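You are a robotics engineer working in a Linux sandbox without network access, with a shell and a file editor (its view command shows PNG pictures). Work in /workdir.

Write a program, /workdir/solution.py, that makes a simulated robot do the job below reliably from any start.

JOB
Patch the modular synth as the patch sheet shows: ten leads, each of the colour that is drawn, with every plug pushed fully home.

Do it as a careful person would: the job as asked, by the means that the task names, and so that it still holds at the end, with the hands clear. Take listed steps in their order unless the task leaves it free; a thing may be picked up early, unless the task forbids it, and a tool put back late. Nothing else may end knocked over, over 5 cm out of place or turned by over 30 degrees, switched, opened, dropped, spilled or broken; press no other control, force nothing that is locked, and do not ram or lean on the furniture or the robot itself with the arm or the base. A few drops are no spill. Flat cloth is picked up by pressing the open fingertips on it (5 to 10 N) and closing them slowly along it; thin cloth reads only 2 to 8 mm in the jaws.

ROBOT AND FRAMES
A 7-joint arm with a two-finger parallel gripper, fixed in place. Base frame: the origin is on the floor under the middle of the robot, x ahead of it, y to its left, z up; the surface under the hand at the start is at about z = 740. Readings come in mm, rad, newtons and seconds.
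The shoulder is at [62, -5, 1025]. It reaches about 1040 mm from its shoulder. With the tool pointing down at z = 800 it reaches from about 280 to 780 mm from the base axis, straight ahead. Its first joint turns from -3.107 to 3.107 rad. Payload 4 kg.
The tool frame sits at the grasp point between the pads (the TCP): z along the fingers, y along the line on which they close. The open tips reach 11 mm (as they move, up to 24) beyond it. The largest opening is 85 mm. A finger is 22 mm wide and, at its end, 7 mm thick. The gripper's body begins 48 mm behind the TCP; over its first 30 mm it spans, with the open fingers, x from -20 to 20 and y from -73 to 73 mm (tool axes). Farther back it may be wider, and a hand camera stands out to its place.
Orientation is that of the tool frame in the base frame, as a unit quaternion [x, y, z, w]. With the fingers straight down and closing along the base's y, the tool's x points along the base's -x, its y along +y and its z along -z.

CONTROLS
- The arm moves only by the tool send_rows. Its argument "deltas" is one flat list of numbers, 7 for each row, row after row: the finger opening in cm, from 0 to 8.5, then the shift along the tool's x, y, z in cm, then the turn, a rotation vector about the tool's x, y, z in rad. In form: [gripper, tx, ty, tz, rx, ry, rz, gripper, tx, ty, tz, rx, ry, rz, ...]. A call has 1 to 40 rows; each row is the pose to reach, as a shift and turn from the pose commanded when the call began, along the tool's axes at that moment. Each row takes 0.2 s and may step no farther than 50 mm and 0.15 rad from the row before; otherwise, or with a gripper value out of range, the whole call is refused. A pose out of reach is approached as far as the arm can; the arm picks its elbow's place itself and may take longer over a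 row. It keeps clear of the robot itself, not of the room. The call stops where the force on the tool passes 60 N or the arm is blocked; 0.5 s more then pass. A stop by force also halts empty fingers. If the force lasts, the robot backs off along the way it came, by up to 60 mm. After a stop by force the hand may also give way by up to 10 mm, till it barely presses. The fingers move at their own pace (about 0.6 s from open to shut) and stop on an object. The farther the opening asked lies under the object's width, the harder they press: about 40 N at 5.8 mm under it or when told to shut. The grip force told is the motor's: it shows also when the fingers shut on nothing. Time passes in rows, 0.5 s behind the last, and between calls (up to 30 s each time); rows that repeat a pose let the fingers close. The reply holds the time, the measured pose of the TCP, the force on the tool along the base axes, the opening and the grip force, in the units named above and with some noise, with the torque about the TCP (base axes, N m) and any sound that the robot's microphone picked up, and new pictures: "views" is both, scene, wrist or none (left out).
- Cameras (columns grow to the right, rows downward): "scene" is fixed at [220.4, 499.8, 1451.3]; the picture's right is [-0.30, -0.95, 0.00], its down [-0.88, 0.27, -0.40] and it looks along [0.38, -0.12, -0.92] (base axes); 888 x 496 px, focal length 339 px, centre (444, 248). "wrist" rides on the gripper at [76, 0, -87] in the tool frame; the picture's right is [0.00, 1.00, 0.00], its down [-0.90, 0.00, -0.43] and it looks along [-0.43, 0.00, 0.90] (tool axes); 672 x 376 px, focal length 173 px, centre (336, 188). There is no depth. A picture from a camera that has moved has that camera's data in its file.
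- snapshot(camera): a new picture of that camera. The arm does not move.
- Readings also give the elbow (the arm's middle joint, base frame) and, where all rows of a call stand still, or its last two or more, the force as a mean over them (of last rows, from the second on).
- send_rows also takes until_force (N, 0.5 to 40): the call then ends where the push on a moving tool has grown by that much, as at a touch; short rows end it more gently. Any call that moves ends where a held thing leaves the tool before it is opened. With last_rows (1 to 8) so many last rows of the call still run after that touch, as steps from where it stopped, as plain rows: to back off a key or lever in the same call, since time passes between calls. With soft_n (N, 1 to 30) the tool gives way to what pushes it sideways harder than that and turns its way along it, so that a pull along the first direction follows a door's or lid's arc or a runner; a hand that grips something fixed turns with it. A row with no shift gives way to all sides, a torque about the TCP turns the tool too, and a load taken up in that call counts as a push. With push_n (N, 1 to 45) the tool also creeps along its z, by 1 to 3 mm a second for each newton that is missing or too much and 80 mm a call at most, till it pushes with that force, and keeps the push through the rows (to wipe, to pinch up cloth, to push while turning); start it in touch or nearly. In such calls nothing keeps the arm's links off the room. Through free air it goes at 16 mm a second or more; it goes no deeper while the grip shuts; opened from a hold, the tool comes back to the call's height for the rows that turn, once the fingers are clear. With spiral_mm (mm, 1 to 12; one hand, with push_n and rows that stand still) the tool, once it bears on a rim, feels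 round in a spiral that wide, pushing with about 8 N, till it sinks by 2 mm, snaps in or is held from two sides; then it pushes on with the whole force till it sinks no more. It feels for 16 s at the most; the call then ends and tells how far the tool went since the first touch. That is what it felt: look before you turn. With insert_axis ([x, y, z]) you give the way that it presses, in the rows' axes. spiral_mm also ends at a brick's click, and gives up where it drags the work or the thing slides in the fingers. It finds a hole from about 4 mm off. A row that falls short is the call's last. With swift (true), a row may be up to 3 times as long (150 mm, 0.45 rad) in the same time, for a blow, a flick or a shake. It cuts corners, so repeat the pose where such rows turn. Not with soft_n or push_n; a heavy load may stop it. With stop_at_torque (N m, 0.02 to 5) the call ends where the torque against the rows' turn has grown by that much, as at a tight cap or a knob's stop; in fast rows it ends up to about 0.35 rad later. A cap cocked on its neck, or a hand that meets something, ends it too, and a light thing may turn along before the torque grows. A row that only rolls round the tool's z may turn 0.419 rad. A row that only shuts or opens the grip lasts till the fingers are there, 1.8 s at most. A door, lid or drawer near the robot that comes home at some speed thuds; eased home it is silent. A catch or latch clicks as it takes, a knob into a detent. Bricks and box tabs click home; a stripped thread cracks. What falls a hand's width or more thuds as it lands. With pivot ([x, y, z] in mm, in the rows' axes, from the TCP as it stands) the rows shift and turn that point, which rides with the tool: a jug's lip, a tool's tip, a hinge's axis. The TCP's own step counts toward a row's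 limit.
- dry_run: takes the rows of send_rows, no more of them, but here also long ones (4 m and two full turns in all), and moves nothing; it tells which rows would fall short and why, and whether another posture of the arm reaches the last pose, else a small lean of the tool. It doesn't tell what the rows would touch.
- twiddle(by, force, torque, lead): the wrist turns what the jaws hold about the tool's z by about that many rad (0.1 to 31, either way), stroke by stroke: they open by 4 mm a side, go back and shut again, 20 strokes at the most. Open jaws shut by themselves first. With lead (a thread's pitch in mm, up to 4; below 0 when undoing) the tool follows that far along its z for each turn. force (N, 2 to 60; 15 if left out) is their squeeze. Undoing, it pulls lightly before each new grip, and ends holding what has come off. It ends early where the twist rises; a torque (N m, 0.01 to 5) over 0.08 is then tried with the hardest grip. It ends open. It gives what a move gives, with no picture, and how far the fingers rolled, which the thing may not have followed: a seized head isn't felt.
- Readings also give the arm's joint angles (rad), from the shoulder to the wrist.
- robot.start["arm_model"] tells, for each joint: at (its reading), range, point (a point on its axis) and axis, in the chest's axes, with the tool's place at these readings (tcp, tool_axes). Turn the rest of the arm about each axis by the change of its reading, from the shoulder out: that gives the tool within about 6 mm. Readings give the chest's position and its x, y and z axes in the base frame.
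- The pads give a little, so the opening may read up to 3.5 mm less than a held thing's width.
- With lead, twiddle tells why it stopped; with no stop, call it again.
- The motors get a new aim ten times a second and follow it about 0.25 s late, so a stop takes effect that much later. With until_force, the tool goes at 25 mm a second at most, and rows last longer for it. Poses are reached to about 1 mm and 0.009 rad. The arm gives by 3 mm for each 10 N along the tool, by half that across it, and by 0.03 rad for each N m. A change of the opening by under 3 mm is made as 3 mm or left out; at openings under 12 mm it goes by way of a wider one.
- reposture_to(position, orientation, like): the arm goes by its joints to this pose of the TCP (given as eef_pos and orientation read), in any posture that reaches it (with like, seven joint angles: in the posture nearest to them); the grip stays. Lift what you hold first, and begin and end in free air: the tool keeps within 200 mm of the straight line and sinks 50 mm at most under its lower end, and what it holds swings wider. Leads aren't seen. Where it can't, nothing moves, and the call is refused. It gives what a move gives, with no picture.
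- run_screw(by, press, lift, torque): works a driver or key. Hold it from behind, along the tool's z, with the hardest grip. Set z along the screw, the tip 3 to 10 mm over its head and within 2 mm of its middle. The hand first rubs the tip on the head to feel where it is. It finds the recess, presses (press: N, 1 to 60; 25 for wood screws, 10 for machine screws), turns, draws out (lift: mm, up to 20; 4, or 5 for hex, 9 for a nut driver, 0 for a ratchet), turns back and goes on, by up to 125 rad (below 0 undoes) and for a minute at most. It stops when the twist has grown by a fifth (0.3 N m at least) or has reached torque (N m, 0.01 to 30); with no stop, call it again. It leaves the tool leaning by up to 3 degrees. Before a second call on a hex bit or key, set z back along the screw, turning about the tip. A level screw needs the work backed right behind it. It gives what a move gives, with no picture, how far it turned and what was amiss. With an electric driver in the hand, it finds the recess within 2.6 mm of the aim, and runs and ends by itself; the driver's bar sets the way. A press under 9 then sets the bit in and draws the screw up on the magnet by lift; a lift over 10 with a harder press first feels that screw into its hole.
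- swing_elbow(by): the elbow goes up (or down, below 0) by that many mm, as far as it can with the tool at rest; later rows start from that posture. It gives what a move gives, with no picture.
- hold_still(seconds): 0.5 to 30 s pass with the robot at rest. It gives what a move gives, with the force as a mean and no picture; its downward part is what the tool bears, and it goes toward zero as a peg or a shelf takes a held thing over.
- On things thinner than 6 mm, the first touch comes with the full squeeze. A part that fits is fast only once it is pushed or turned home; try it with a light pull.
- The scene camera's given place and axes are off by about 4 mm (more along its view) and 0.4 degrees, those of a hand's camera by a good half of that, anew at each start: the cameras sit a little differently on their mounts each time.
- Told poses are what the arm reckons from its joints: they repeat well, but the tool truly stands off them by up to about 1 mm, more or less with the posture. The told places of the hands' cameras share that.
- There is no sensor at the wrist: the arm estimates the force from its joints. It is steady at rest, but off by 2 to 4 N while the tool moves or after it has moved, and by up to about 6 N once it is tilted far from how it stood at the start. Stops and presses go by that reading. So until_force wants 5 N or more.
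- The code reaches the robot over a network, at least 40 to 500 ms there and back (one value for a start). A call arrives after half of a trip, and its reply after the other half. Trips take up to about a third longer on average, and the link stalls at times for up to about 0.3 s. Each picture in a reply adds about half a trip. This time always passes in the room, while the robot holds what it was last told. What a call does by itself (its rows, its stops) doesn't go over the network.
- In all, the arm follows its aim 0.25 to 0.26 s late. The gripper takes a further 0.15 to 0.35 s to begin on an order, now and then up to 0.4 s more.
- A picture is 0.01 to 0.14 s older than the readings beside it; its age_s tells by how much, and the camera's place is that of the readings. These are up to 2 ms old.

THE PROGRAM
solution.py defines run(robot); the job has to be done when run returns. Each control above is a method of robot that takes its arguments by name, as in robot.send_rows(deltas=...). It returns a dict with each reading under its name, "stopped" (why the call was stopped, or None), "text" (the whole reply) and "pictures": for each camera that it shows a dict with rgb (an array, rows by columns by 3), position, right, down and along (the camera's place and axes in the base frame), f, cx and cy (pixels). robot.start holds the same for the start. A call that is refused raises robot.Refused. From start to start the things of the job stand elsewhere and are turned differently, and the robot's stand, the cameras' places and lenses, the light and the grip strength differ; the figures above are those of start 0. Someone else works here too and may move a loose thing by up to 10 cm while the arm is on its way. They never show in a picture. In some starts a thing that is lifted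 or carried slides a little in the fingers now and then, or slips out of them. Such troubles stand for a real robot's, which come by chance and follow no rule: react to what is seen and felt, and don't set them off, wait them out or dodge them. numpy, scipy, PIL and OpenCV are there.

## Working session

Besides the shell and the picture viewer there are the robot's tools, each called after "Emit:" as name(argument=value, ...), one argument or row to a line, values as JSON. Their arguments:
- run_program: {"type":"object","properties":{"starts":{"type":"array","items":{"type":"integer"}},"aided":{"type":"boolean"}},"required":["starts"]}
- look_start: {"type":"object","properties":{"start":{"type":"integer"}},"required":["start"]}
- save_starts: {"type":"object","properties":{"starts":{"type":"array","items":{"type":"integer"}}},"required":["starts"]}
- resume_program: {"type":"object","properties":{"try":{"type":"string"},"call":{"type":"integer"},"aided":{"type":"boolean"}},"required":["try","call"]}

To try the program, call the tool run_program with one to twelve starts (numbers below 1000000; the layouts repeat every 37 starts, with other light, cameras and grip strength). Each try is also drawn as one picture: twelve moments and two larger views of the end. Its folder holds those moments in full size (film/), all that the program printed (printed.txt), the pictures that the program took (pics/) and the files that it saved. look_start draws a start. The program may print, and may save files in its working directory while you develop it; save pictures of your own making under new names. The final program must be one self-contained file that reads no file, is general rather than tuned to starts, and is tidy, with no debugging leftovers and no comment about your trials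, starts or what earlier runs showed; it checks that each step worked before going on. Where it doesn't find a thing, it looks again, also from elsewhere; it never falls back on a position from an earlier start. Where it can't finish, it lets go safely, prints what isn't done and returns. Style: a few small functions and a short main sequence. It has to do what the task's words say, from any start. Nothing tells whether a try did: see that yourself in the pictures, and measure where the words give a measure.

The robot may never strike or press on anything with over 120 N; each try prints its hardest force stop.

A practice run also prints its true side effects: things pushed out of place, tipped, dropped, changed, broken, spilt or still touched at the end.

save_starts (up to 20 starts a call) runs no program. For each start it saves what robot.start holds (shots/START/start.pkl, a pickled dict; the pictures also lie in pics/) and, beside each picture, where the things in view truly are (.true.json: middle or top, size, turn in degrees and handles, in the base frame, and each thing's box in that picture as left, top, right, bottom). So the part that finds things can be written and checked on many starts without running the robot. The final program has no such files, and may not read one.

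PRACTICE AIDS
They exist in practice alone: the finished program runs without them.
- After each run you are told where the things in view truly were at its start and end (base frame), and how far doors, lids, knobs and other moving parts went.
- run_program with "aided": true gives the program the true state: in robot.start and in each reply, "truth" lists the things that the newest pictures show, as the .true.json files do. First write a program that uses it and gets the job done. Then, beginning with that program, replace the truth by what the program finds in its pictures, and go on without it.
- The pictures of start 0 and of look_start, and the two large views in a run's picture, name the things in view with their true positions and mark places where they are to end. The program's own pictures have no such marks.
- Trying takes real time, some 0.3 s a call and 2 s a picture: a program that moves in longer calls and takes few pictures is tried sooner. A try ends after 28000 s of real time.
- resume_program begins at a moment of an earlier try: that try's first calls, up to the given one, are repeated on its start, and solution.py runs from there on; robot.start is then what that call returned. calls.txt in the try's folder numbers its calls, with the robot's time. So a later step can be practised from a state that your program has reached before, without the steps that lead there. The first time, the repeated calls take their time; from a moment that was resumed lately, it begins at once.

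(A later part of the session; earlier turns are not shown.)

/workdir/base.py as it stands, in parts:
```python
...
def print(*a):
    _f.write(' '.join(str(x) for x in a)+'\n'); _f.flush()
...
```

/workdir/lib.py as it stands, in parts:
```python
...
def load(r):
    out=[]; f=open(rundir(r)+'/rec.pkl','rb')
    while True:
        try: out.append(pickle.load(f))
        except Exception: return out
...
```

```bash
cd /workdir && cat src/40_synth.py src/50_plugs.py
```

```text
# ---------------------------------------------------------------- finding the synth

def tones(rgb):
    """Brightness and two colour differences, as logarithms."""
    r, g, b = np.moveaxis(np.log(np.asarray(rgb, np.float32) + 12), -1, 0)
    return np.stack([0.12 * (r + g + b), r - g, b - g], -1)


def panel_pattern():
    """Points on the synth's front and the tones that they show, without their mean."""
    spots = [(60 * m - 150 + a, up, MODULE_TINTS[m]) for m in range(6) for a in (-20, 0, 20) for up in (-12, 24, 50)]
    spots += [(a, up, (45, 48, 42)) for a in range(-150, 151, 30) for up in (-30, 113)]
    spots += [(a, up, (115, 75, 45)) for a in (-186, 186) for up in (0, 40, 80)]
    across, up, colours = zip(*spots)
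    pattern = tones(colours) - tones(colours).mean(0)
    return on_panel(across, up), pattern / np.linalg.norm(pattern)


def spot_synth(views):
    """The work frame, to a few mm, at which the panel's pattern best fits views of the base frame."""
    points, pattern = panel_pattern()
    images = [cv2.GaussianBlur(tones(view.rgb), (0, 0), 1.2) for view in views]

    def best_at(places, yaw):
        spread, score = apply(upright(0, 0, TABLE_Z, yaw), points) + np.pad(places, ((0, 0), (0, 1)))[:, None], 0
        for view, image in zip(views, images):
            seen = view.sample(image, spread)
            seen -= seen.mean(1, keepdims=True)
            score = score + np.maximum((seen * pattern).sum((1, 2)) / (np.linalg.norm(seen, axis=(1, 2)) + 0.2), 0) ** 2
        return score.max(), *places[score.argmax()], yaw

    grid = np.mgrid[-200:900:16, -800:900:16].reshape(2, -1).T
    grid = grid[np.hypot(*grid.T) < 900]
    rough = sorted(best_at(grid[grid @ [np.cos(yaw), np.sin(yaw)] > 350], yaw) for yaw in deg(np.arange(-90, 91, 5)))
    near = np.mgrid[-14:15:2, -14:15:2].reshape(2, -1).T
    score, x, y, yaw = max(best_at(near + (x, y), yaw + turn) for _, x, y, yaw in rough[-4:] for turn in deg(np.arange(-4, 5)))
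    return upright(x, y, TABLE_Z, yaw) if score > 0.4 else None


def align_jacks(views):
    """The small shift and turn of the work frame that lays the jack rows on dark spots."""
    shifts = np.mgrid[-28:28.1:1.5, -16:16.1:1.5, 0:1].reshape(3, -1).T
    greys = [np.log(view.rgb.astype(np.float32).mean(2) + 12) for view in views]
    spots = [np.clip(cv2.GaussianBlur(grey, (0, 0), 5) - cv2.GaussianBlur(grey, (0, 0), 1.5), 0, 0.5) for grey in greys]
    tried = []
    for yaw in deg(np.arange(-5, 5.1, 0.5)):
        points = apply(upright(0, 0, 0, yaw), [jack_at(jack) for jack in JACKS]) + shifts[:, None]
        score = sum(np.sqrt(view.sample(image, points)).sum(1) for view, image in zip(views, spots))
        tried.append((score.max(), *shifts[score.argmax()], yaw))
    return upright(*max(tried)[1:])


def jack_marks(view, reach):
    """(jack, pixel) for the empty jacks that the view shows within reach of where they should be."""
    grid = np.arange(-reach - 7, reach + 7.01, 0.25)
    across, up = np.meshgrid(grid, grid)
    radius = np.hypot(*np.mgrid[-6:6.01:0.25, -6:6.01:0.25])
    hole, rim = ((radius < 2.2) / np.sum(radius < 2.2), (radius > 5) * (radius < 6) / np.sum((radius > 5) * (radius < 6)))
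    grey, marks = view.rgb.astype(np.float32).mean(2), []
    for jack in JACKS:
        patch = view.sample(grey, jack_at(jack) + across[..., None] * ACROSS + up[..., None] * SLOPE)
        contrast = cv2.filter2D(patch, -1, rim - hole) * (np.hypot(across, up) <= reach)
        i, j = np.unravel_index(contrast.argmax(), patch.shape)
        spot = patch[i - 24:i + 25, j - 24:j + 25]
        if contrast[i, j] <= 0 or spot.shape != radius.shape:
            continue
        around, darkest = spot[rim > 0], spot[hole > 0].min()
        if around.min() < 0.78 * around.mean() or darkest > 0.8 * around.mean() or around.mean() < 0.6 * np.percentile(grey, 90):
            continue
        weight = np.maximum(darkest + 0.4 * (around.mean() - darkest) - spot, 0) * (radius < 4)
        a, b = ((weight * g[i - 24:i + 25, j - 24:j + 25]).sum() / weight.sum() for g in (across, up))
        marks.append((jack, view.pixels(jack_at(jack) + a * ACROSS + b * SLOPE)))
    return marks


def fit_synth(arm, views):
    """Fits the work frame and the hand camera's mount to the jacks seen. True if they agree."""
    def frames(x):
        return start @ upright(*x[:4]), rigid(Rotation.from_rotvec(x[7:]).as_matrix(), x[4:7])

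    def misses(x):
        work, mount = frames(x)
        off = [view.settle(work, mount).pixels(points) - pixels for view, points, pixels in seen]
        return np.r_[np.concatenate(off).ravel(), x[2] / 0.7, x[4:7] / 2, x[7:] / 0.004]

    start, x = arm.work @ align_jacks([view.settle(arm.work, arm.mount) for view in views]), np.zeros(10)
    for reach in (6.0, 3.0, 1.5):
        found = [(view, jack_marks(view.settle(*frames(x)), reach)) for view in views]
        seen = [(view, np.array([jack_at(j) for j, _ in marks]), np.array([p for _, p in marks])) for view, marks in found if marks]
        if sum(len(points) for _, points, _ in seen) < 12:
            return False
        fit = least_squares(misses, x, loss="soft_l1", f_scale=0.3)
        x = fit.x
    log("fit", x.round(3), len(fit.fun) // 2, np.median(np.abs(fit.fun)).round(2))  #DEV
    arm.work, arm.mount = frames(x)
    return np.median(np.abs(fit.fun)) < 0.5


# ---------------------------------------------------------------- finding plugs

def paint(view, colour):
    """How much each pixel looks like the colour of a lead, from 0 to about 1."""
    if colour not in view.paints:
        rgb = cv2.GaussianBlur(view.rgb.astype(np.float32), (0, 0), 0.6) / view.grey.astype(np.float32)
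        level = rgb.mean(2)
        chroma = (rgb - level[..., None]) / (level[..., None] + 0.15)
        strength = np.linalg.norm(chroma, axis=2)
        if colour == "white":
            ground = cv2.medianBlur(np.clip(level * 90, 1, 255).astype(np.uint8), 35) / np.float32(90)
            amount = np.clip((level / np.maximum(ground, 0.6) - 1.02) / 0.22, 0, 1) * np.clip(2.5 - strength / 0.08, 0, 1)
        else:
            hue = np.array(LEAD_TINTS[colour], np.float32) - np.mean(LEAD_TINTS[colour])
            hue = hue / (np.mean(LEAD_TINTS[colour]) + 0.15)
            along = chroma @ unit(hue)
            aside = np.sqrt(np.maximum(strength ** 2 - along ** 2, 0))
            amount = np.clip((along - 4 * np.maximum(aside - 0.04 - 0.16 * along, 0)) / np.linalg.norm(hue), 0, 1.1)
        view.paints[colour] = amount.astype(np.float32)
    return view.paints[colour]


def outline():
    """Points just in and just outside a plug's outline, as factors of five vectors, and their weights."""
    edges = [(u, r, 0, 0, 1) for u, r in PROFILE] + [(HALF_BODY, r, np.sqrt(30 - r * r), 1, 0) for r in (2.8, 3.4, 4.0)]
    points = np.array([(1, u, side * (r + out * gap * across), bulge, out * gap * ahead, -out)
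                       for u, r, bulge, ahead, across in edges
                       for side in (-1, 1) for gap in (0.8, 1.9, 3.0) for out in (-1, 1) if r - gap * across > 0], np.float32)
    return points[:, :5].T.copy(), 2 * points[:, 5] / len(points)


def likeness(view, colour, middles, axes, shape=outline()):
    """How well plugs with these middles and axes fit the view: about 0.7 at best."""
    middles, axes = (middles - view.place[:3, 3]) @ view.place[:3, :3], axes @ view.place[:3, :3]
    sight = unit(middles)
    facing = (axes * sight).sum(1, keepdims=True)
    ahead = unit(axes - facing * sight)
    vectors = np.stack([middles, axes, np.cross(ahead, sight), np.abs(facing) * ahead, ahead]).T.astype(np.float32)
    x, y, z = vectors @ shape[0]
    scale = np.float32(view.f) / np.maximum(z, 1)
    seen = cv2.remap(paint(view, colour), x * scale + np.float32(view.centre[0]), y * scale + np.float32(view.centre[1]), cv2.INTER_LINEAR)
    return seen @ shape[1]


def heading(yaw, pitch=0.0):
    return np.stack([np.cos(yaw) * np.cos(pitch), np.sin(yaw) * np.cos(pitch), -np.sin(pitch) + 0 * yaw], -1)


def resting_height(pitch):
    dip = np.sin(pitch)
    return np.maximum(PLUG_RADIUS * np.cos(pitch) + HALF_BODY * np.abs(dip), 1.7 + TIP * dip)


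def climb(score, crowd, spread, rounds=14):
    """The best of a crowd of guesses after some rounds of ever smaller changes, and its score."""
    rng = np.random.default_rng(0)
    for k in range(rounds):
        best = crowd[np.argsort(-score(crowd))[:max(4, 24 - 3 * k)]]
        children = best[rng.integers(len(best), size=200)] + rng.normal(size=(200, len(spread))) * spread * 0.8 ** k
        crowd = np.vstack([best, best.mean(0), children])
    scores = score(crowd)
    return crowd[scores.argmax()], scores.max()


def fit_plug(views, colour, seed, eye):
    """The plug (x, y, z, yaw, pitch) near the sight line from eye to seed, and how well it fits."""
    def score(plugs):
        lift = plugs[:, 2] - resting_height(plugs[:, 4])
        fit = np.mean([likeness(view, colour, plugs[:, :3], heading(*plugs[:, 3:].T)) for view in views], 0)
        return fit - 0.002 * np.sqrt(np.abs(lift) + 1) - 0.02 * np.maximum(-1 - lift, 0) - 0.04 * plugs[:, 4] ** 2

    rng, n = np.random.default_rng(1), 900
    rise = 45 * rng.random(n) ** 4 * (len(views) > 1)
    places = seed + np.outer(rise, (eye - seed) / (eye - seed)[2]) + rng.normal(size=(n, 3)) * (2.5, 2.5, 0)
    crowd = np.column_stack([places, rng.uniform(-np.pi, np.pi, n), rng.normal(size=n) * rise / 60])
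    found = climb(score, crowd, np.array([2, 2, 1.5, 0.15, 0.12]), 8)[0]
    flipped = np.r_[found[:3] - 4 * heading(*found[3:]), found[3] + np.pi, -found[4]]
    return max((climb(score, plug[None], np.array([2, 2, 1.5, 0.1, 0.12])) for plug in (found, flipped)), key=lambda pair: pair[1])


def on_synth(points, margin=0.0):
    return (np.abs(points[..., 1]) < 192 + margin) & (points[..., 0] > -21 - margin)


def blobs(view, colour):
    """Places just over the table at which the view shows something shaped like a plug."""
    grid = np.moveaxis(np.mgrid[-330:200:2, -480:440:2, 6:7][..., 0], 0, -1).astype(float)
    image = view.sample(paint(view, colour), grid)
    blob = cv2.GaussianBlur(image, (0, 0), 2) - cv2.GaussianBlur(image, (0, 0), 8)
    peaks = (blob == cv2.dilate(blob, np.ones((7, 7)))) & (blob > 0.2) & ~on_synth(grid)
    nudges = np.mgrid[-2:3:2, -2:3:2, 0:1, 0:2 * np.pi:np.pi / 12].reshape(4, -1).T
    return [place for place in grid[peaks] if view.shows(place)
            and likeness(view, colour, place + nudges[:, :3], heading(nudges[:, 3])).max() > 0.4]


def find_plugs(views, colour, near=None, within=np.inf):
    """The loose plugs of one colour that the views agree on, best fit first."""
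    found = []
    for view in views:
        for seed in blobs(view, colour):
            known = any(np.linalg.norm(view.pixels(plug[:3]) - view.pixels(seed)) < 6 for plug in found)
            if known or near is not None and np.linalg.norm(seed - near[:3]) > within:
                continue
            witnesses = sorted((other for other in views if other.shows(seed)), key=lambda other: np.linalg.norm(other.place[:3, 3] - seed))
            plug, fit = fit_plug(witnesses[:4], colour, seed, view.place[:3, 3])
            if fit > 0.4 and not on_synth(plug[:3]):
                found.append(np.r_[plug, fit])
    plugs = []
    for plug in sorted(found, key=lambda plug: -plug[5]):
        if all(np.linalg.norm(plug[:3] - other[:3]) > 10 for other in plugs):
            plugs.append(plug)
    return plugs
```

```bash
cd /workdir && cat src/60_plan.py src/70_moves.py
```

```text
# ---------------------------------------------------------------- planning

def room_gap(points):
    """How far points are from the table, the synth with its knobs, the sheet and the walls."""
    x, y, z = np.moveaxis(points, -1, 0)
    up, out = (points - JACK_Z * UP) @ SLOPE, (points - JACK_Z * UP) @ NORMAL
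    knobs = np.max([out - 16, np.abs(up - 76) - 9, np.abs(y) - 175], 0)
    sheet = np.max([0.87 * (65 - x) + 0.5 * z, 110 - x, np.abs(y) - 250, z - 360], 0)
    return np.min([z, synth_gap(points), knobs, sheet, 375 - y, 320 - x], 0)


def hand_gaps(pose, points):
    """How far each of the points is from the hand."""
    local = apply(np.linalg.inv(matrix(pose)), np.reshape(points, (-1, 3)))
    return (np.linalg.norm(local[:, None] - HAND_BALLS[:, :3], axis=2) - HAND_BALLS[:, 3]).min(1)


def hand_is_clear(arm, pose):
    return (np.all(room_gap(apply(matrix(pose), HAND_BALLS[:, :3])) > HAND_BALLS[:, 3])
            and np.all(hand_gaps(pose, arm.plugs) > PLUG_RADIUS))


def among_loops(arm, pose):
    """How deep the hand would reach into the cords that stand out from the panel."""
    return np.maximum(15 - hand_gaps(pose, arm.cords), 0).sum()


def is_within_reach(arm, pose):
    """A quick test: the wrist is neither too near the shoulder nor too far, and the hand is clear."""
    wrist = apply(arm.work @ matrix(pose), (0, 0, -310))
    return 248 < np.linalg.norm(wrist - arm.joints.points[1]) < 735 and hand_is_clear(arm, pose)


def can_go(arm, poses):
    """Whether straight moves from here through the poses are within reach, smooth and clear."""
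    if not all(is_within_reach(arm, pose) for pose in poses):
        return False
    q = arm.q
    for pose in between([arm.pose, *poses], 40.0, 0.2):
        reached = hand_is_clear(arm, pose) and arm.joints.towards(q, arm.work @ matrix(pose))
        if not reached or np.abs(reached[0] - q).max() > 0.9:
            return False
        q, joints = reached[0], apply(np.linalg.inv(arm.work), reached[1])
        if room_gap(np.linspace(joints[[1, 3]], joints[[3, 5]], 6)).min() < 55:
            return False
    return True


def route(arm, *ends, heights=(70, 120, 170, 220, 280)):
    """Poses that lead up, across and down to the ends with the least brushing of cords, or None."""
    here, there = arm.pose, ends[0]
    if not all(is_within_reach(arm, pose) for pose in ends):
        return None
    paths = [list(ends)] if np.linalg.norm((here - there)[:2]) < 50 and abs(here[3] - there[3]) < 0.5 else []
    for top, upright_by, front in itertools.product(heights, (0, 0.5, 1), (np.inf, -100, -170)):
        paths.append([np.r_[min(p[0], front), p[1], max(top, p[2] - 40), p[3], p[4:] * (1 - upright_by)] for p in (here, there)] + list(ends))

    def cost(path):
        poses = [here, *path[:len(path) - len(ends) + 1]]
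        length = np.linalg.norm(np.diff(poses, axis=0) * (1, 1, 1, 100, 100, 100), axis=1).sum()
        return length + 2 * sum(among_loops(arm, pose) for pose in between(poses, 40.0, 0.4))

    return next((path for path in sorted(paths, key=cost) if can_go(arm, path)), None)


def grasp_pose(plug, yaw, tilt):
    """The hand pose that takes a plug by the back half of its body, as deep as the table allows."""
    pose = np.array([0, 0, 0, yaw, 0, tilt])
    turn, lean = matrix(pose)[:3, :3], np.clip((tilt + plug[4]) / deg(35), 0, 1)
    pose = shifted(pose, plug[:3] - 6.5 * lean * heading(*plug[3:5]) - turn @ (-5 * lean, 0, 18))
    return shifted(pose, max(0.5 - apply(matrix(pose), FINGERTIPS)[:, 2].min(), 0) * UP)


def hover(grasp):
    """The pose from which a grasp is looked at and entered."""
    return shifted(grasp, 14 * UP - 55 * matrix(grasp)[:3, 2])


def orbit(pose, plug, angle):
    """The pose swung round the level line through a plug."""
    turn = Rotation.from_rotvec(angle * heading(pose[3])).as_matrix()
    return pose_of(rigid(turn, plug[:3] - turn @ plug[:3]) @ matrix(pose), pose[3])


def plan_grasp(arm, plugs):
    """The best grasp within reach on one of the plugs: the plug, and the way down to it."""
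    options = []
    for (rank, plug), slant, skew, lap in itertools.product(enumerate(plugs), SLANTS, (0, 10, -10, 20, -20), (-360, 0, 360)):
        yaw = wrap(plug[3]) + deg(skew + lap)
        if abs(yaw) < deg(215):
            grasp = grasp_pose(plug, yaw, deg(slant) - plug[4])
            cost = (48 - slant) / 12 + 3 * (slant < LEAST_SLANT) + (skew / 12) ** 2 + abs(yaw - arm.pose[3]) / 20
            options.append((cost + rank / 2 + among_loops(arm, grasp) / 60, plug, grasp))
    for _, plug, grasp in sorted(options, key=lambda option: option[0]):
        path = route(arm, hover(grasp), shifted(grasp, 14 * UP), grasp)
        if path:
            return plug, path
    raise Trouble("no way to take the plug")


def seat(held, jack, out, aside=(0.0, 0.0)):
    """The hand pose that holds the plug straight over a jack, its tip this far out."""
    middle, axis = held
    turn = matrix(np.array([0, 0, 0, 0, 0, np.arctan2(axis[2], axis[0]) - np.pi / 4]))[:3, :3]
    turn = Rotation.from_rotvec(np.cross(NORMAL, turn @ axis)).as_matrix() @ turn
    return pose_of(rigid(turn, jack_at(jack, out) + aside[0] * ACROSS + aside[1] * SLOPE - turn @ (middle + TIP * axis)))


def lay_pose(held, spot):
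    """The hand pose that lays the held plug flat on the table at the spot (x, y, z, yaw, pitch)."""
    middle, axis = held
    pose = np.array([0, 0, 0, spot[3], 0, np.arctan2(axis[2], axis[0])])
    pose = shifted(pose, spot[:3] - apply(matrix(pose), middle))
    return shifted(pose, max(0.5 - apply(matrix(pose), FINGERTIPS)[:, 2].min(), 0) * UP)


def plan_laying(arm, held, view, mate):
    """A free spot at which the held plug can be laid down and taken at a slant, and the way there."""
    here, options = apply(arm.hand, held[0]), []
    clutter = np.max([paint(view, colour) for colour in LEAD_TINTS], 0)
    footprint = np.mgrid[-20:21:4, -16:17:4, 0:1].reshape(3, -1).T
    for x, y, yaw in itertools.product(range(-180, -50, 20), range(-320, 301, 20), deg(np.arange(-105, 106, 15))):
        spot = np.array([x, y, PLUG_RADIUS, yaw, 0])
        if abs(y - here[1]) < 110 and (mate is None or np.linalg.norm(spot[:3] - jack_at(mate, 30)) < 220):
            slanted = grasp_pose(spot, yaw, deg(45))
            cost = np.linalg.norm(spot[:2] - here[:2]) / 80 + abs(yaw - arm.pose[3]) + among_loops(arm, slanted) / 60
            options.append((cost + 12 * view.sample(clutter, apply(upright(x, y, 2, yaw), footprint)).mean(), spot, slanted))
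    for _, spot, slanted in sorted(options, key=lambda option: option[0]):
        laid = lay_pose(held, spot)
        path = route(arm, shifted(laid, 14 * UP), laid, slanted, hover(slanted), heights=(50, 90, 130, 180))
        if path:
            return spot, path[:-3]
    raise Trouble("no place to lay the plug down")


def plan_carry(arm, held, jack):
    """The way to just over a jack: low along the table to the lower row, from above to the upper row."""
    over = seat(held, jack, 45 if jack[0] == LOWER else 25)
    for lead_in in ([(-60, -25, 5), (-30, 0, 0)] if jack[0] == LOWER else [(-10, 0, 55), (-20, 0, 25), (-30, 0, 10)]):
        path = route(arm, shifted(over, lead_in), over, seat(held, jack, 6), seat(held, jack, -14), heights=(110, 150, 190))
        if path:
            return path[:-1]
    raise Trouble("no way to the jack")

# ---------------------------------------------------------------- handling a plug

def pose_deg(x, y, z, yaw=0, tilt=0):
    return np.array([x, y, z, deg(yaw), 0, deg(tilt)])


def look_from(arm, poses):
    """The views from those of the poses that the arm can get to."""
    paths = (route(arm, pose) for pose in poses)
    return [arm.go(*path, look=True) for path in paths if path]


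def locate_synth(arm):
    """Sets the work frame, the camera's mount and the table's colour."""
    arm.work = spot_synth([View(picture) for picture in arm.robot.start["pictures"].values()])
    arm.go(pose_deg(-130, 0, 260, 75), opening=OPEN)
    views = look_from(arm, [pose_deg(-80, -60, 160, 80, 5), pose_deg(-40, -120, 160, 40, 30), pose_deg(-10, 0, 150, 0, 30),
                            pose_deg(-90, 0, 170, 0, 10), pose_deg(-40, 120, 160, -40, 30), pose_deg(-80, 60, 160, -80, 5)])
    if not fit_synth(arm, views):
        raise Trouble("the jacks were not found")
    table = np.mgrid[-200:-40:5, -200:200:5, 0:1].reshape(3, -1).T
    arm.grey = np.median(views[3].settle(arm.work, arm.mount).sample(views[3].rgb, table), 0)


def measure_held(arm, view, colour, plug_middle, plug_axis):
    """The held plug's middle and axis in the tool frame, corrected by where the view shows it."""
    hand, aside = arm.hand, np.array([0, 1, 0])
    axis = unit(plug_axis * (1, 0, 1))

    def moved(x):
        return plug_middle * (1, 0, 1) + x[..., :1] * axis + x[..., 1:2] * aside, unit(axis + x[..., 2:] * aside)

    def score(x):
        middles, axes = moved(x)
        return likeness(view, colour, apply(hand, middles), axes @ hand[:3, :3].T) - 3 * x[:, 2] ** 2 - 0.001 * x[:, 0] ** 2

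    x, fit = climb(score, np.outer(np.arange(-10, 11), (1, 0, 0)), np.array([1.5, 0.8, 0.03]))
    log("held", x, round(fit, 2), arm.width)  #DEV
    return moved(x * (fit > 0.3))


def close_on(arm, colour, plug):
    """Shuts the fingers on a plug and lifts it a little; returns how it is held, and the view."""
    arm.opening = 0
    arm.rows([arm.pose] * 2)
    if not 9.0 < arm.width < 12.2:
        raise Trouble(f"the fingers closed to {arm.width} mm, not on one plug")
    to_tool = np.linalg.inv(arm.hand)
    view = arm.go(shifted(arm.pose, 14 * UP), hover(arm.pose), look=True)
    return measure_held(arm, view, colour, apply(to_tool, plug[:3]), to_tool[:3, :3] @ heading(*plug[3:5])), view


def lower_to(arm, pose):
    """Comes down gently; something soft under the fingers may end it early."""
    arm.rows(between([arm.pose, pose], 2.5), until_force=6)
    log("lowered", arm.reply["stopped"], (arm.hand - matrix(pose))[:3, 3], arm.force)  #DEV
    if np.linalg.norm((arm.hand - matrix(pose))[:3, 3]) > 6:
        raise Trouble("something is under the fingers")


def look_closely(arm, colour, plugs):
    """Goes to the handiest of the plugs and finds it again in views from above and both sides."""
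    plug, path = plan_grasp(arm, plugs)
    views = [arm.go(*path[:-2], opening=OPEN, look=True)]
    for side in (1, -1):
        poses = (orbit(path[-3], plug, side * angle) for angle in (0.45, 0.25))
        views += [arm.go(pose, look=True) for pose in itertools.islice((pose for pose in poses if can_go(arm, [pose])), 1)]
    found = find_plugs(views, colour, plug, 30)
    log("close", plug, len(views), *found)  #DEV
    if not found:
        raise Trouble("the plug is not where it was")
    plug = min(found, key=lambda other: np.linalg.norm(other[:3] - plug[:3]))
    if plug[2] < resting_height(plug[4]) + 2.8:
        plug[2] = resting_height(plug[4])
    return plug


def pick(arm, colour, plug):
    _, path = plan_grasp(arm, [plug])
    log("grasp", np.degrees([wrap(path[-1][3] - plug[3]), path[-1][5] + plug[4]]), among_loops(arm, path[-1]))  #DEV
    arm.go(*path[:-1])
    lower_to(arm, path[-1])
    return close_on(arm, colour, plug)


def regrasp(arm, colour, held, view, mate):
    """Lays the plug down where there is room and, with the fingers just loose, leans the hand over."""
    spot, path = plan_laying(arm, held, view, mate)
    log("regrasp", spot)  #DEV
    arm.go(*path)
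    lower_to(arm, lay_pose(held, spot))
    arm.go(opening=15)
    view = arm.go(shifted(arm.pose, 1.5 * UP), shifted(grasp_pose(spot, spot[3], deg(45)), 1.5 * UP), look=True)
    to_tool = np.linalg.inv(arm.hand)
    middle, _ = measure_held(arm, view, colour, apply(to_tool, spot[:3]), to_tool[:3, :3] @ heading(spot[3]))
    spot[:3] += heading(spot[3]) * (heading(spot[3]) @ (apply(arm.hand, middle) - spot[:3]))
    lower_to(arm, grasp_pose(spot, spot[3], deg(45)))
    return close_on(arm, colour, spot)


def tip_offset(arm, held, jack):
    """Where the held plug's tip is from the jack: across, up the panel and into it."""
    return np.array([ACROSS, SLOPE, -NORMAL]) @ (apply(arm.hand, held[0] + TIP * held[1]) - jack_at(jack))


def feel_for_jack(arm, held, jack):
    """Pokes straight at the panel, in a widening pattern, till the pin goes in. Returns the aim."""
    pattern = [(1.3 * i, 1.5 * j + 0.75 * (i % 2)) for i in range(-2, 3) for j in range(-6, 7)]
    surface = 0.0
    for aside in sorted(pattern, key=lambda p: np.hypot(p[0] * 2.2, p[1]))[:30]:
        arm.go(shifted(arm.pose, (tip_offset(arm, held, jack)[2] + 3 - surface) * NORMAL), seat(held, jack, 3 - surface, aside))
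        arm.rows([seat(held, jack, out - surface, aside) for out in np.arange(1.5, -8.1, -1.2)], until_force=9)
        depth = tip_offset(arm, held, jack)[2]
        log("poke", np.round(aside, 1), tip_offset(arm, held, jack), round(arm.force @ NORMAL, 1), arm.reply["stopped"] is not None, arm.width)  #DEV
        if arm.width < 9:
            raise Trouble("the plug slipped")
        if depth > surface + 3.5 or "snap" in arm.sounds[-1]:
            return aside
        surface = min(surface, depth)
    raise Trouble("the pin did not find the jack")


def push_home(arm, held, jack, aside):
    """Pushes till the plug snaps in, then lets go and draws the fingers off."""
    for force in (17, 25):
        if "snap" in arm.sounds[-1]:
            break
        depth = tip_offset(arm, held, jack)[2]
        arm.rows([seat(held, jack, -d, aside) for d in np.arange(depth + 1.5, 18 + force / 3, 1.2)], until_force=force)
        log("push", tip_offset(arm, held, jack), round(arm.force @ NORMAL, 1), arm.reply.get("heard"), arm.width)  #DEV
    snapped = "snap" in arm.sounds[-1]
    across, up, depth = tip_offset(arm, held, jack)
    arm.go(seat(held, jack, -depth, (across, up)))
    arm.go(opening=17)
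    arm.go(shifted(arm.pose, 30 * UP), shifted(arm.pose, (-8, 0, 55)), look=True)
    if not snapped:
        raise Trouble("the plug did not snap in")
```

```bash
cd /workdir && cat src/80_job.py build.py rep.py show.py lib.py; ls; ls runs
```

```text
# ---------------------------------------------------------------- the job

PATCH = [("yellow", 2, 0), ("white", 3, 1), ("blue", 4, 2), ("blue", 5, 9), ("yellow", 6, 3),
         ("white", 7, 5), ("red", 8, 4), ("green", 9, 6), ("red", 10, 8), ("green", 11, 7)]


class Job:
    """What is known of the leads: the jacks filled, and where loose plugs were last seen."""

    def __init__(self, arm):
        self.arm, self.filled, self.loose = arm, {}, {}

    def survey(self):
        poses = [pose_deg(-40, 270, 150, 0, 10), pose_deg(-180, 200, 170), pose_deg(-180, 60, 170), pose_deg(-180, -80, 170),
                 pose_deg(-180, -230, 170), pose_deg(-40, -290, 150, 0, 10)]
        views = look_from(self.arm, poses)
        self.loose = {colour: find_plugs(views, colour) for colour in LEAD_TINTS}
        for c, ps in self.loose.items(): log("survey", c, *[p.round(2) for p in ps])  #DEV

    def first_plugs(self, colour, jack, attempt):
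        if attempt or not self.loose[colour]:
            self.survey()
        plugs = [plug for plug in self.loose[colour] if plug[5] > 0.45 and abs(plug[1]) < 380 and -260 < plug[0] < 150]
        if not plugs:
            raise Trouble(f"no {colour} plug is seen")
        leftmost = max(plugs, key=lambda plug: plug[1])
        plugs = [plug for plug in plugs if np.linalg.norm(plug[:2] - leftmost[:2]) < 70]
        return sorted(plugs, key=lambda plug: np.linalg.norm(plug[:2] - jack_at(jack)[:2]))

    def other_end(self, colour, mate, attempt):
        y = jack_at(mate)[1]
        views = look_from(self.arm, [pose_deg(-195, y + 80, 150, 0, 3), pose_deg(-195, y - 80, 150, 0, 3)])
        plugs = [plug for plug in find_plugs(views, colour) if np.linalg.norm(plug[:3] - jack_at(mate, 30)) < 320]
        log("ends", *plugs)  #DEV
        plugs = [plug for plug in plugs if all(np.linalg.norm(plug[:2] - spare[:2]) > 15 for spare in self.loose[colour])]
        if not plugs:
            raise Trouble(f"the other end of the {colour} lead is not seen")
        return plugs[:1]

    def note(self, colour, jack, mate, plug):
        self.filled[jack] = colour
        self.arm.plugs += [jack_at(jack, out) for out in (8, 22)]
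        self.arm.cords += [jack_at(jack, out) - 0.0035 * out ** 2 * UP for out in (50, 80, 110, 140, 170)]
        if not mate:
            self.loose[colour] = [other for other in self.loose[colour] if np.linalg.norm(other[:2] - plug[:2]) > 70]

    def plug_in(self, colour, jack, mate):
        arm = self.arm
        for attempt in range(4):
            try:
                plug = look_closely(arm, colour, self.other_end(colour, mate, attempt) if mate else self.first_plugs(colour, jack, attempt))
                held, view = pick(arm, colour, plug)
                if held[1][2] < np.sin(deg(LEAST_SLANT)):
                    held, view = regrasp(arm, colour, held, view, mate)
                arm.go(*plan_carry(arm, held, jack), step=30, look=True)
                push_home(arm, held, jack, feel_for_jack(arm, held, jack))
                return self.note(colour, jack, mate, plug)
            except Trouble as trouble:
                log("TROUBLE", trouble)  #DEV
                self.recover()
        raise Trouble(f"the {colour} plug could not be put into {jack}")

    def recover(self):
        arm = self.arm
        arm.aim = arm.told
        if arm.opening == 0 and arm.width > 5 and arm.pose[2] > 60:
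            arm.go(shifted(arm.pose, 30 * NORMAL))
            arm.go(np.r_[-150, arm.pose[1] - 30, 70, arm.pose[3:]])
        arm.go(opening=OPEN)
        arm.go(hover(arm.pose))


def run(robot):
    arm = Arm(robot)
    job = Job(arm)
    if not resumed(job):  #DEV
        locate_synth(arm); job.survey()  #DEV
    steps = [step for colour, lower, upper in PATCH for step in ((colour, (LOWER, lower), None), (colour, (UPPER, upper), (LOWER, lower)))]
    steps.append(steps.pop(7))
    for colour, jack, mate in steps:
        if jack in job.filled: continue  #DEV
        log("STEP", colour, jack, arm.q); checkpoint(job)  #DEV
        job.plug_in(colour, jack, mate)
    arm.go(*route(arm, pose_deg(-200, 0, 260, 0, 10)), look=True)
    log("DONE")  #DEV
import os,sys,glob,re
def source(dev=True,main=None):
    fs=sorted(glob.glob('/workdir/src/*.py'))
    s=''.join(open(f).read() for f in fs)
    if not dev:
        return ''.join(l for l in s.splitlines(True) if '#DEV' not in l)
    s+='\n'+(open(main).read() if main else '')
    return s
if __name__=='__main__':
    if sys.argv[1]=='final': s=source(False)
    else: s=f'_RESUME={os.environ.get("RESUME")!r}\n'+open('dev_head.py').read()+source(True,sys.argv[2] if len(sys.argv)>2 else None)+'\n_run=run\ndef run(robot):\n    import traceback\n    try: _run(Rec(robot))\n    except Exception: log(traceback.format_exc()); print("CRASH")\n'
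    compile(s,'s','exec'); open('solution.py','w').write(s)
import sys,re,glob
# compact report of runs: rep.py 013 [-v]
for d in sorted(glob.glob(f'/workdir/runs/{sys.argv[1]}*')):
    out=[];cur=None
    T=open(d+'/dbg.txt').read().split('\n')
    for l in T:
        m=re.match(r'\[(\d+) (\d+)s (\d+)r\] (\S+) ?(.*)',l)
        if not m: continue
        n,t,r,k,rest=m.groups()
        if k=='STEP':
            j=re.search(r'\((\d), (\d+)\)',rest); out.append(f"\n  {n}:{rest[0]}{'LU'[int(j[1])]}{j[2]}"); 
        elif not out: continue
        elif k=='grasp': out.append(' g'+','.join(f'{float(x):.0f}' for x in re.findall(r'-?[\d.]+',rest)))
        elif k=='regrasp': out.append(' RG')
        elif k=='poke': out.append('.')
        elif k=='push': v=re.findall(r'-?[\d.]+',rest); out.append(f' p({float(v[0]):.1f},{float(v[1]):.1f},{float(v[2]):.0f})')
        elif k=='HEARD' and rest!='snap': out.append(f' <{n}:{rest}>')
        elif k=='TROUBLE': out.append(f' !{n}:{rest[:38]}!')
        elif k=='DONE': out.append(' DONE')
        elif k=='Traceback': out.append(' CRASH '+T[-3][:100])
    s=''.join(out)
    if '-v' not in sys.argv:
        ls=s.split('\n'); s='\n'.join(l for l in ls if re.search(r'[!<]|\.\.\.|DONE|CRASH',l))
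        s=f' steps {len(ls)-1} RG {"".join(ls).count("RG")}\n'+s
    print(d.split('/')[-1],f'{t}s {r}r',s)
from lib import *
# show.py run cols scale items(12w,13s,...) ; item may be run/12w
L={}; ims=[]
for it in sys.argv[4:]:
    r=sys.argv[1]
    if '/' in it: r,it=it.split('/')
    if r not in L: L[r]=load(r)
    it,*crop=it.split(':')
    pics=dec(L[r][int(it[:-1])][2]).get('pictures') or {}
    k='wrist' if it[-1]=='w' else 'scene'
    if k not in pics: continue
    im=pics[k]['rgb'][...,::-1].copy()
    if crop:
        c=list(map(int,crop[0].split(','))); im=cv2.resize(im[c[1]:c[3],c[0]:c[2]],None,fx=672/(c[2]-c[0]),fy=672/(c[2]-c[0]),interpolation=cv2.INTER_CUBIC)
    cv2.putText(im,r[4:]+' '+it,(5,18),0,.6,(255,0,255),2); ims.append(im)
mont(ims,int(sys.argv[2]),'v/a.png',float(sys.argv[3]))
import pickle,glob,sys,time,cv2,numpy as np,build
from mont import mont
np.set_printoptions(suppress=True,linewidth=200,precision=2)
def log(*a): print(*a)
def checkpoint(j): pass
def resumed(j): return False
exec(compile(build.source(),"SRC","exec"))
def rundir(r): return ([d for d in [f'/workdir/runs/{r}'] if glob.glob(d)] or sorted(glob.glob(f'/workdir/runs/*{r}')) or sorted(glob.glob(f'/workdir/runs/{r}*')))[-1]
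def load(r):
    out=[]; f=open(rundir(r)+'/rec.pkl','rb')
    while True:
        try: out.append(pickle.load(f))
        except Exception: return out
def dec(o):
    o=dict(o)
    if o.get('pictures'): o['pictures']={k:{**p,'rgb':cv2.imdecode(p['rgb'],1)} for k,p in o['pictures'].items()}
    return o
class End(BaseException): pass
class Replay:
    class Refused(Exception): pass
    def __init__(s,r,stop=10**9): s.L=load(r); s.start=dec(s.L[0][2]); s.n=0; s.stop=stop
    def __getattr__(s,name):
        def call(**kw):
            s.n+=1
            if s.n>=len(s.L) or s.n>s.stop: raise End()
            assert s.L[s.n][0]==name,(s.n,name,s.L[s.n][0])
            return dec(s.L[s.n][2])
        return call
S.pkl
base.py
build.py
coarse.pkl
dev_head.py
exp.py
fit0.py
lib.py
m_survey.py
m_x1.py
m_x2.py
mont.py
pics
rep.py
runs
shots
show.py
solution.py
src
st.pkl
start0
t1.py
t2.py
t3.py
t4.py
t5.py
t6.py
t7.py
t8.py
t9.py
v
x1.pkl
002_start4
004_start1
005_start1
006_start1
007_start0
007_start1
007_start10
007_start12
007_start23
007_start3
007_start8
008_start1
009_start0
010_start0
011_start0
012_start0
012_start1
013_start0
013_start1
013_start3
```

```bash
cd /workdir && cat dev_head.py; python3 rep.py 013 -v; ls runs/013_start1 | head -50; python3 - <<'E'
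import json
j=json.load(open('/workdir/shots/0/pics/000_scene.true.json')) if __import__('os').path.exists('/workdir/shots/0/pics/000_scene.true.json') else None
print(json.dumps(j)[:3000])
E
ls shots/0 shots/0/pics
```

```text
import pickle as _pk, time as _time, os as _os
import numpy as _np, cv2 as _cv
_np.set_printoptions(suppress=True, linewidth=200, precision=2)
_f = open('dbg.txt', 'w'); _n = [0, 0.]; _t0 = _time.time()
def log(*a):
    _f.write(f'[{_n[0]} {_n[1]:.0f}s {_time.time()-_t0:.0f}r] ' + ' '.join(str(x) for x in a) + '\n'); _f.flush()
_RES = _pk.load(open(_RESUME, 'rb')) if _RESUME else None
def _plain(o): return {k: v for k, v in o.__dict__.items() if k not in ('robot', 'joints', 'arm', 'reply')}
def checkpoint(job):
    _pk.dump(({k: v for k, v in job.arm.robot.start.items() if k in ('arm_model',)}, _plain(job.arm), _plain(job), job.arm.joints.__dict__), open(f'state_{_n[0]}.pkl', 'wb'))
def resumed(job):
    if _RES:
        job.arm.__dict__.update(_RES[1]); job.__dict__.update(_RES[2]); job.arm.joints.__dict__.update(_RES[3])
    return bool(_RES)
class Rec:
    def __init__(s, robot):
        s.r = robot; s.Refused = robot.Refused; s.start = {**(_RES[0] if _RES else {}), **robot.start}; s.f = open('rec.pkl', 'wb'); s.put('start', {}, robot.start)
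    def put(s, name, kw, o):
        o = dict(o)
        if o.get('pictures'):
            o['pictures'] = {k: {**p, 'rgb': _cv.imencode('.png', p['rgb'])[1]} for k, p in o['pictures'].items()}
        _pk.dump((name, kw, o), s.f); s.f.flush(); _n[1] = o.get('clock', _n[1])
    def __getattr__(s, name):
        def call(**kw):
            o = getattr(s.r, name)(**kw); _n[0] += 1; s.put(name, kw, o); return o
        return call
013_start0 113s 112r 
  13:yL2 g0,48,0. p(-0.4,-0.5,14)
  26:yU0 !28:no way to take the plug! !32:no way to take the plug! !36:no way to take the plug! !40:no way to take the plug! CRASH <run_path>.Trouble: the yellow plug could not be put into (1, 0)
013_start1 228s 265r 
  13:yL2 g0,48,0. p(-0.4,0.0,16)
  27:yU0 g0,48,21. p(-0.3,0.3,16)
  43:wL3 !43:no way to take the plug! g-20,36,0. p(-1.6,0.2,12) p(-0.7,0.9,16)
  65:wU1 g0,48,7. p(-0.0,0.5,15)
  81:bL4 g0,48,0. p(0.0,0.1,15)
  95:bU2 !97:the other end of the blue lead is not ! !101:the other end of the blue lead is not ! !105:the other end of the blue lead is not ! !109:the other end of the blue lead is not ! CRASH <run_path>.Trouble: the blue plug could not be put into (1, 2)
013_start3 302s 365r 
  13:yL2 !14:no way to take the plug! g10,36,0 !29:the move fell short (None)! g0,48,0. p(0.2,0.4,13)
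  52:yU0 g-10,36,0. p(-1.3,0.1,15)
  67:wL3 g0,36,0 !73:no way to the jack! <77:pop> <78:pop> g0,25,0 RG !95:the fingers closed to 6.1 mm, not on o! g10,36,0 !110:the move fell short (stopped in row 17! g0,48,0 !128:the move fell short (stopped in row 22! CRASH <run_path>.Trouble: the white plug could not be put into (0, 3)
calls.txt
dbg.txt
film
film.png
pics
printed.txt
rec.pkl
solution.py
state_13.pkl
state_27.pkl
state_43.pkl
state_65.pkl
state_81.pkl
state_95.pkl
{"time_s": 0.0, "things": [{"name": "yellow patch lead", "centre": [345.0, 366.0, 743.0], "corners": [[294.0, 333.0, 742.0], [317.0, 314.0, 742.0], [406.0, 405.0, 745.0], [382.0, 429.0, 745.0]], "top_z": 745.0, "box": [458, 294, 522, 337]}, {"name": "yellow patch plug", "centre": [397.0, 445.0, 745.0], "size": [11.0, 11.0, 48.0], "yaw": 136.0, "tilt": 90, "foot_top_z": [740.0, 751.0], "box": [438, 299, 458, 310]}, {"name": "yellow patch plug", "centre": [421.0, 421.0, 745.0], "size": [11.0, 11.0, 48.0], "yaw": 136.0, "tilt": 90, "foot_top_z": [740.0, 751.0], "box": [445, 285, 465, 296]}, {"name": "blue patch lead", "centre": [519.0, 236.0, 743.0], "corners": [[481.0, 190.0, 742.0], [584.0, 268.0, 745.0], [562.0, 295.0, 745.0], [468.0, 212.0, 742.0]], "top_z": 745.0, "box": [489, 209, 544, 247]}, {"name": "blue patch plug", "centre": [579.0, 309.0, 745.0], "size": [11.0, 11.0, 48.0], "yaw": 130.0, "tilt": 90, "foot_top_z": [740.0, 751.0], "box": [472, 210, 490, 221]}, {"name": "blue patch plug", "centre": [600.0, 283.0, 745.0], "size": [11.0, 11.0, 48.0], "yaw": 130.0, "tilt": 90, "foot_top_z": [740.0, 751.0], "box": [479, 200, 496, 211]}, {"name": "yellow patch lead", "centre": [144.0, 522.0, 743.0], "corners": [[102.0, 481.0, 742.0], [214.0, 540.0, 745.0], [198.0, 570.0, 745.0], [86.0, 505.0, 742.0]], "top_z":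 745.0, "box": [415, 411, 479, 484]}, {"name": "yellow patch plug", "centre": [217.0, 581.0, 745.0], "size": [11.0, 11.0, 48.0], "yaw": 118.0, "tilt": 90, "foot_top_z": [740.0, 751.0], "box": [398, 405, 416, 427]}, {"name": "yellow patch plug", "centre": [233.0, 551.0, 745.0], "size": [11.0, 11.0, 48.0], "yaw": 118.0, "tilt": 90, "foot_top_z": [740.0, 751.0], "box": [411, 392, 430, 412]}, {"name": "red patch lead", "centre": [468.0, 787.0, 743.0], "corners": [[405.0, 749.0, 745.0], [528.0, 796.0, 742.0], [518.0, 817.0, 742.0], [398.0, 782.0, 745.0]], "top_z": 745.0, "box": [263, 294, 303, 352]}, {"name": "red patch plug", "centre": [377.0, 775.0, 745.0], "size": [11.0, 11.0, 48.0], "yaw": 108.0, "tilt": 90, "foot_top_z": [740.0, 751.0], "box": [285, 351, 297, 372]}, {"name": "red patch plug", "centre": [384.0, 742.0, 745.0], "size": [11.0, 11.0, 48.0], "yaw": 109.0, "tilt": 90, "foot_top_z": [740.0, 751.0], "box": [301, 342, 314, 363]}, {"name": "green patch lead", "centre": [421.0, 221.0, 743.0], "corners": [[375.0, 187.0, 742.0], [398.0, 170.0, 742.0], [478.0, 266.0, 745.0], [451.0, 287.0, 745.0]], "top_z": 745.0, "box": [509, 247, 569, 281]}, {"name": "green patch plug", "centre": [465.0, 304.0, 745.0], "size": [11.0, 11.0, 48.0], "yaw": 142.0, "tilt": 90, "foot_top_z": [740.0, 751.0], "box": [489, 254, 510, 262]}, {"name": "green patch plug", "centre": [491.0, 283.0, 745.0], "size": [11.0, 11.0, 48.0], "yaw": 142.0, "tilt": 90, "foot_top_z": [740.0, 751.0], "box": [494, 241, 514, 249]}, {"name": "green patch lead", "centre": [315.0, 443.0, 743.0], "corners": [[283.0, 397.0, 742.0], [379.0, 476.0, 745.0], [357.0, 502.0, 745.0], [264.0, 4
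shots/0:
pics
start.pkl

shots/0/pics:
000_scene.json
000_scene.png
000_scene.true.json
000_wrist.json
000_wrist.png
000_wrist.true.json
```

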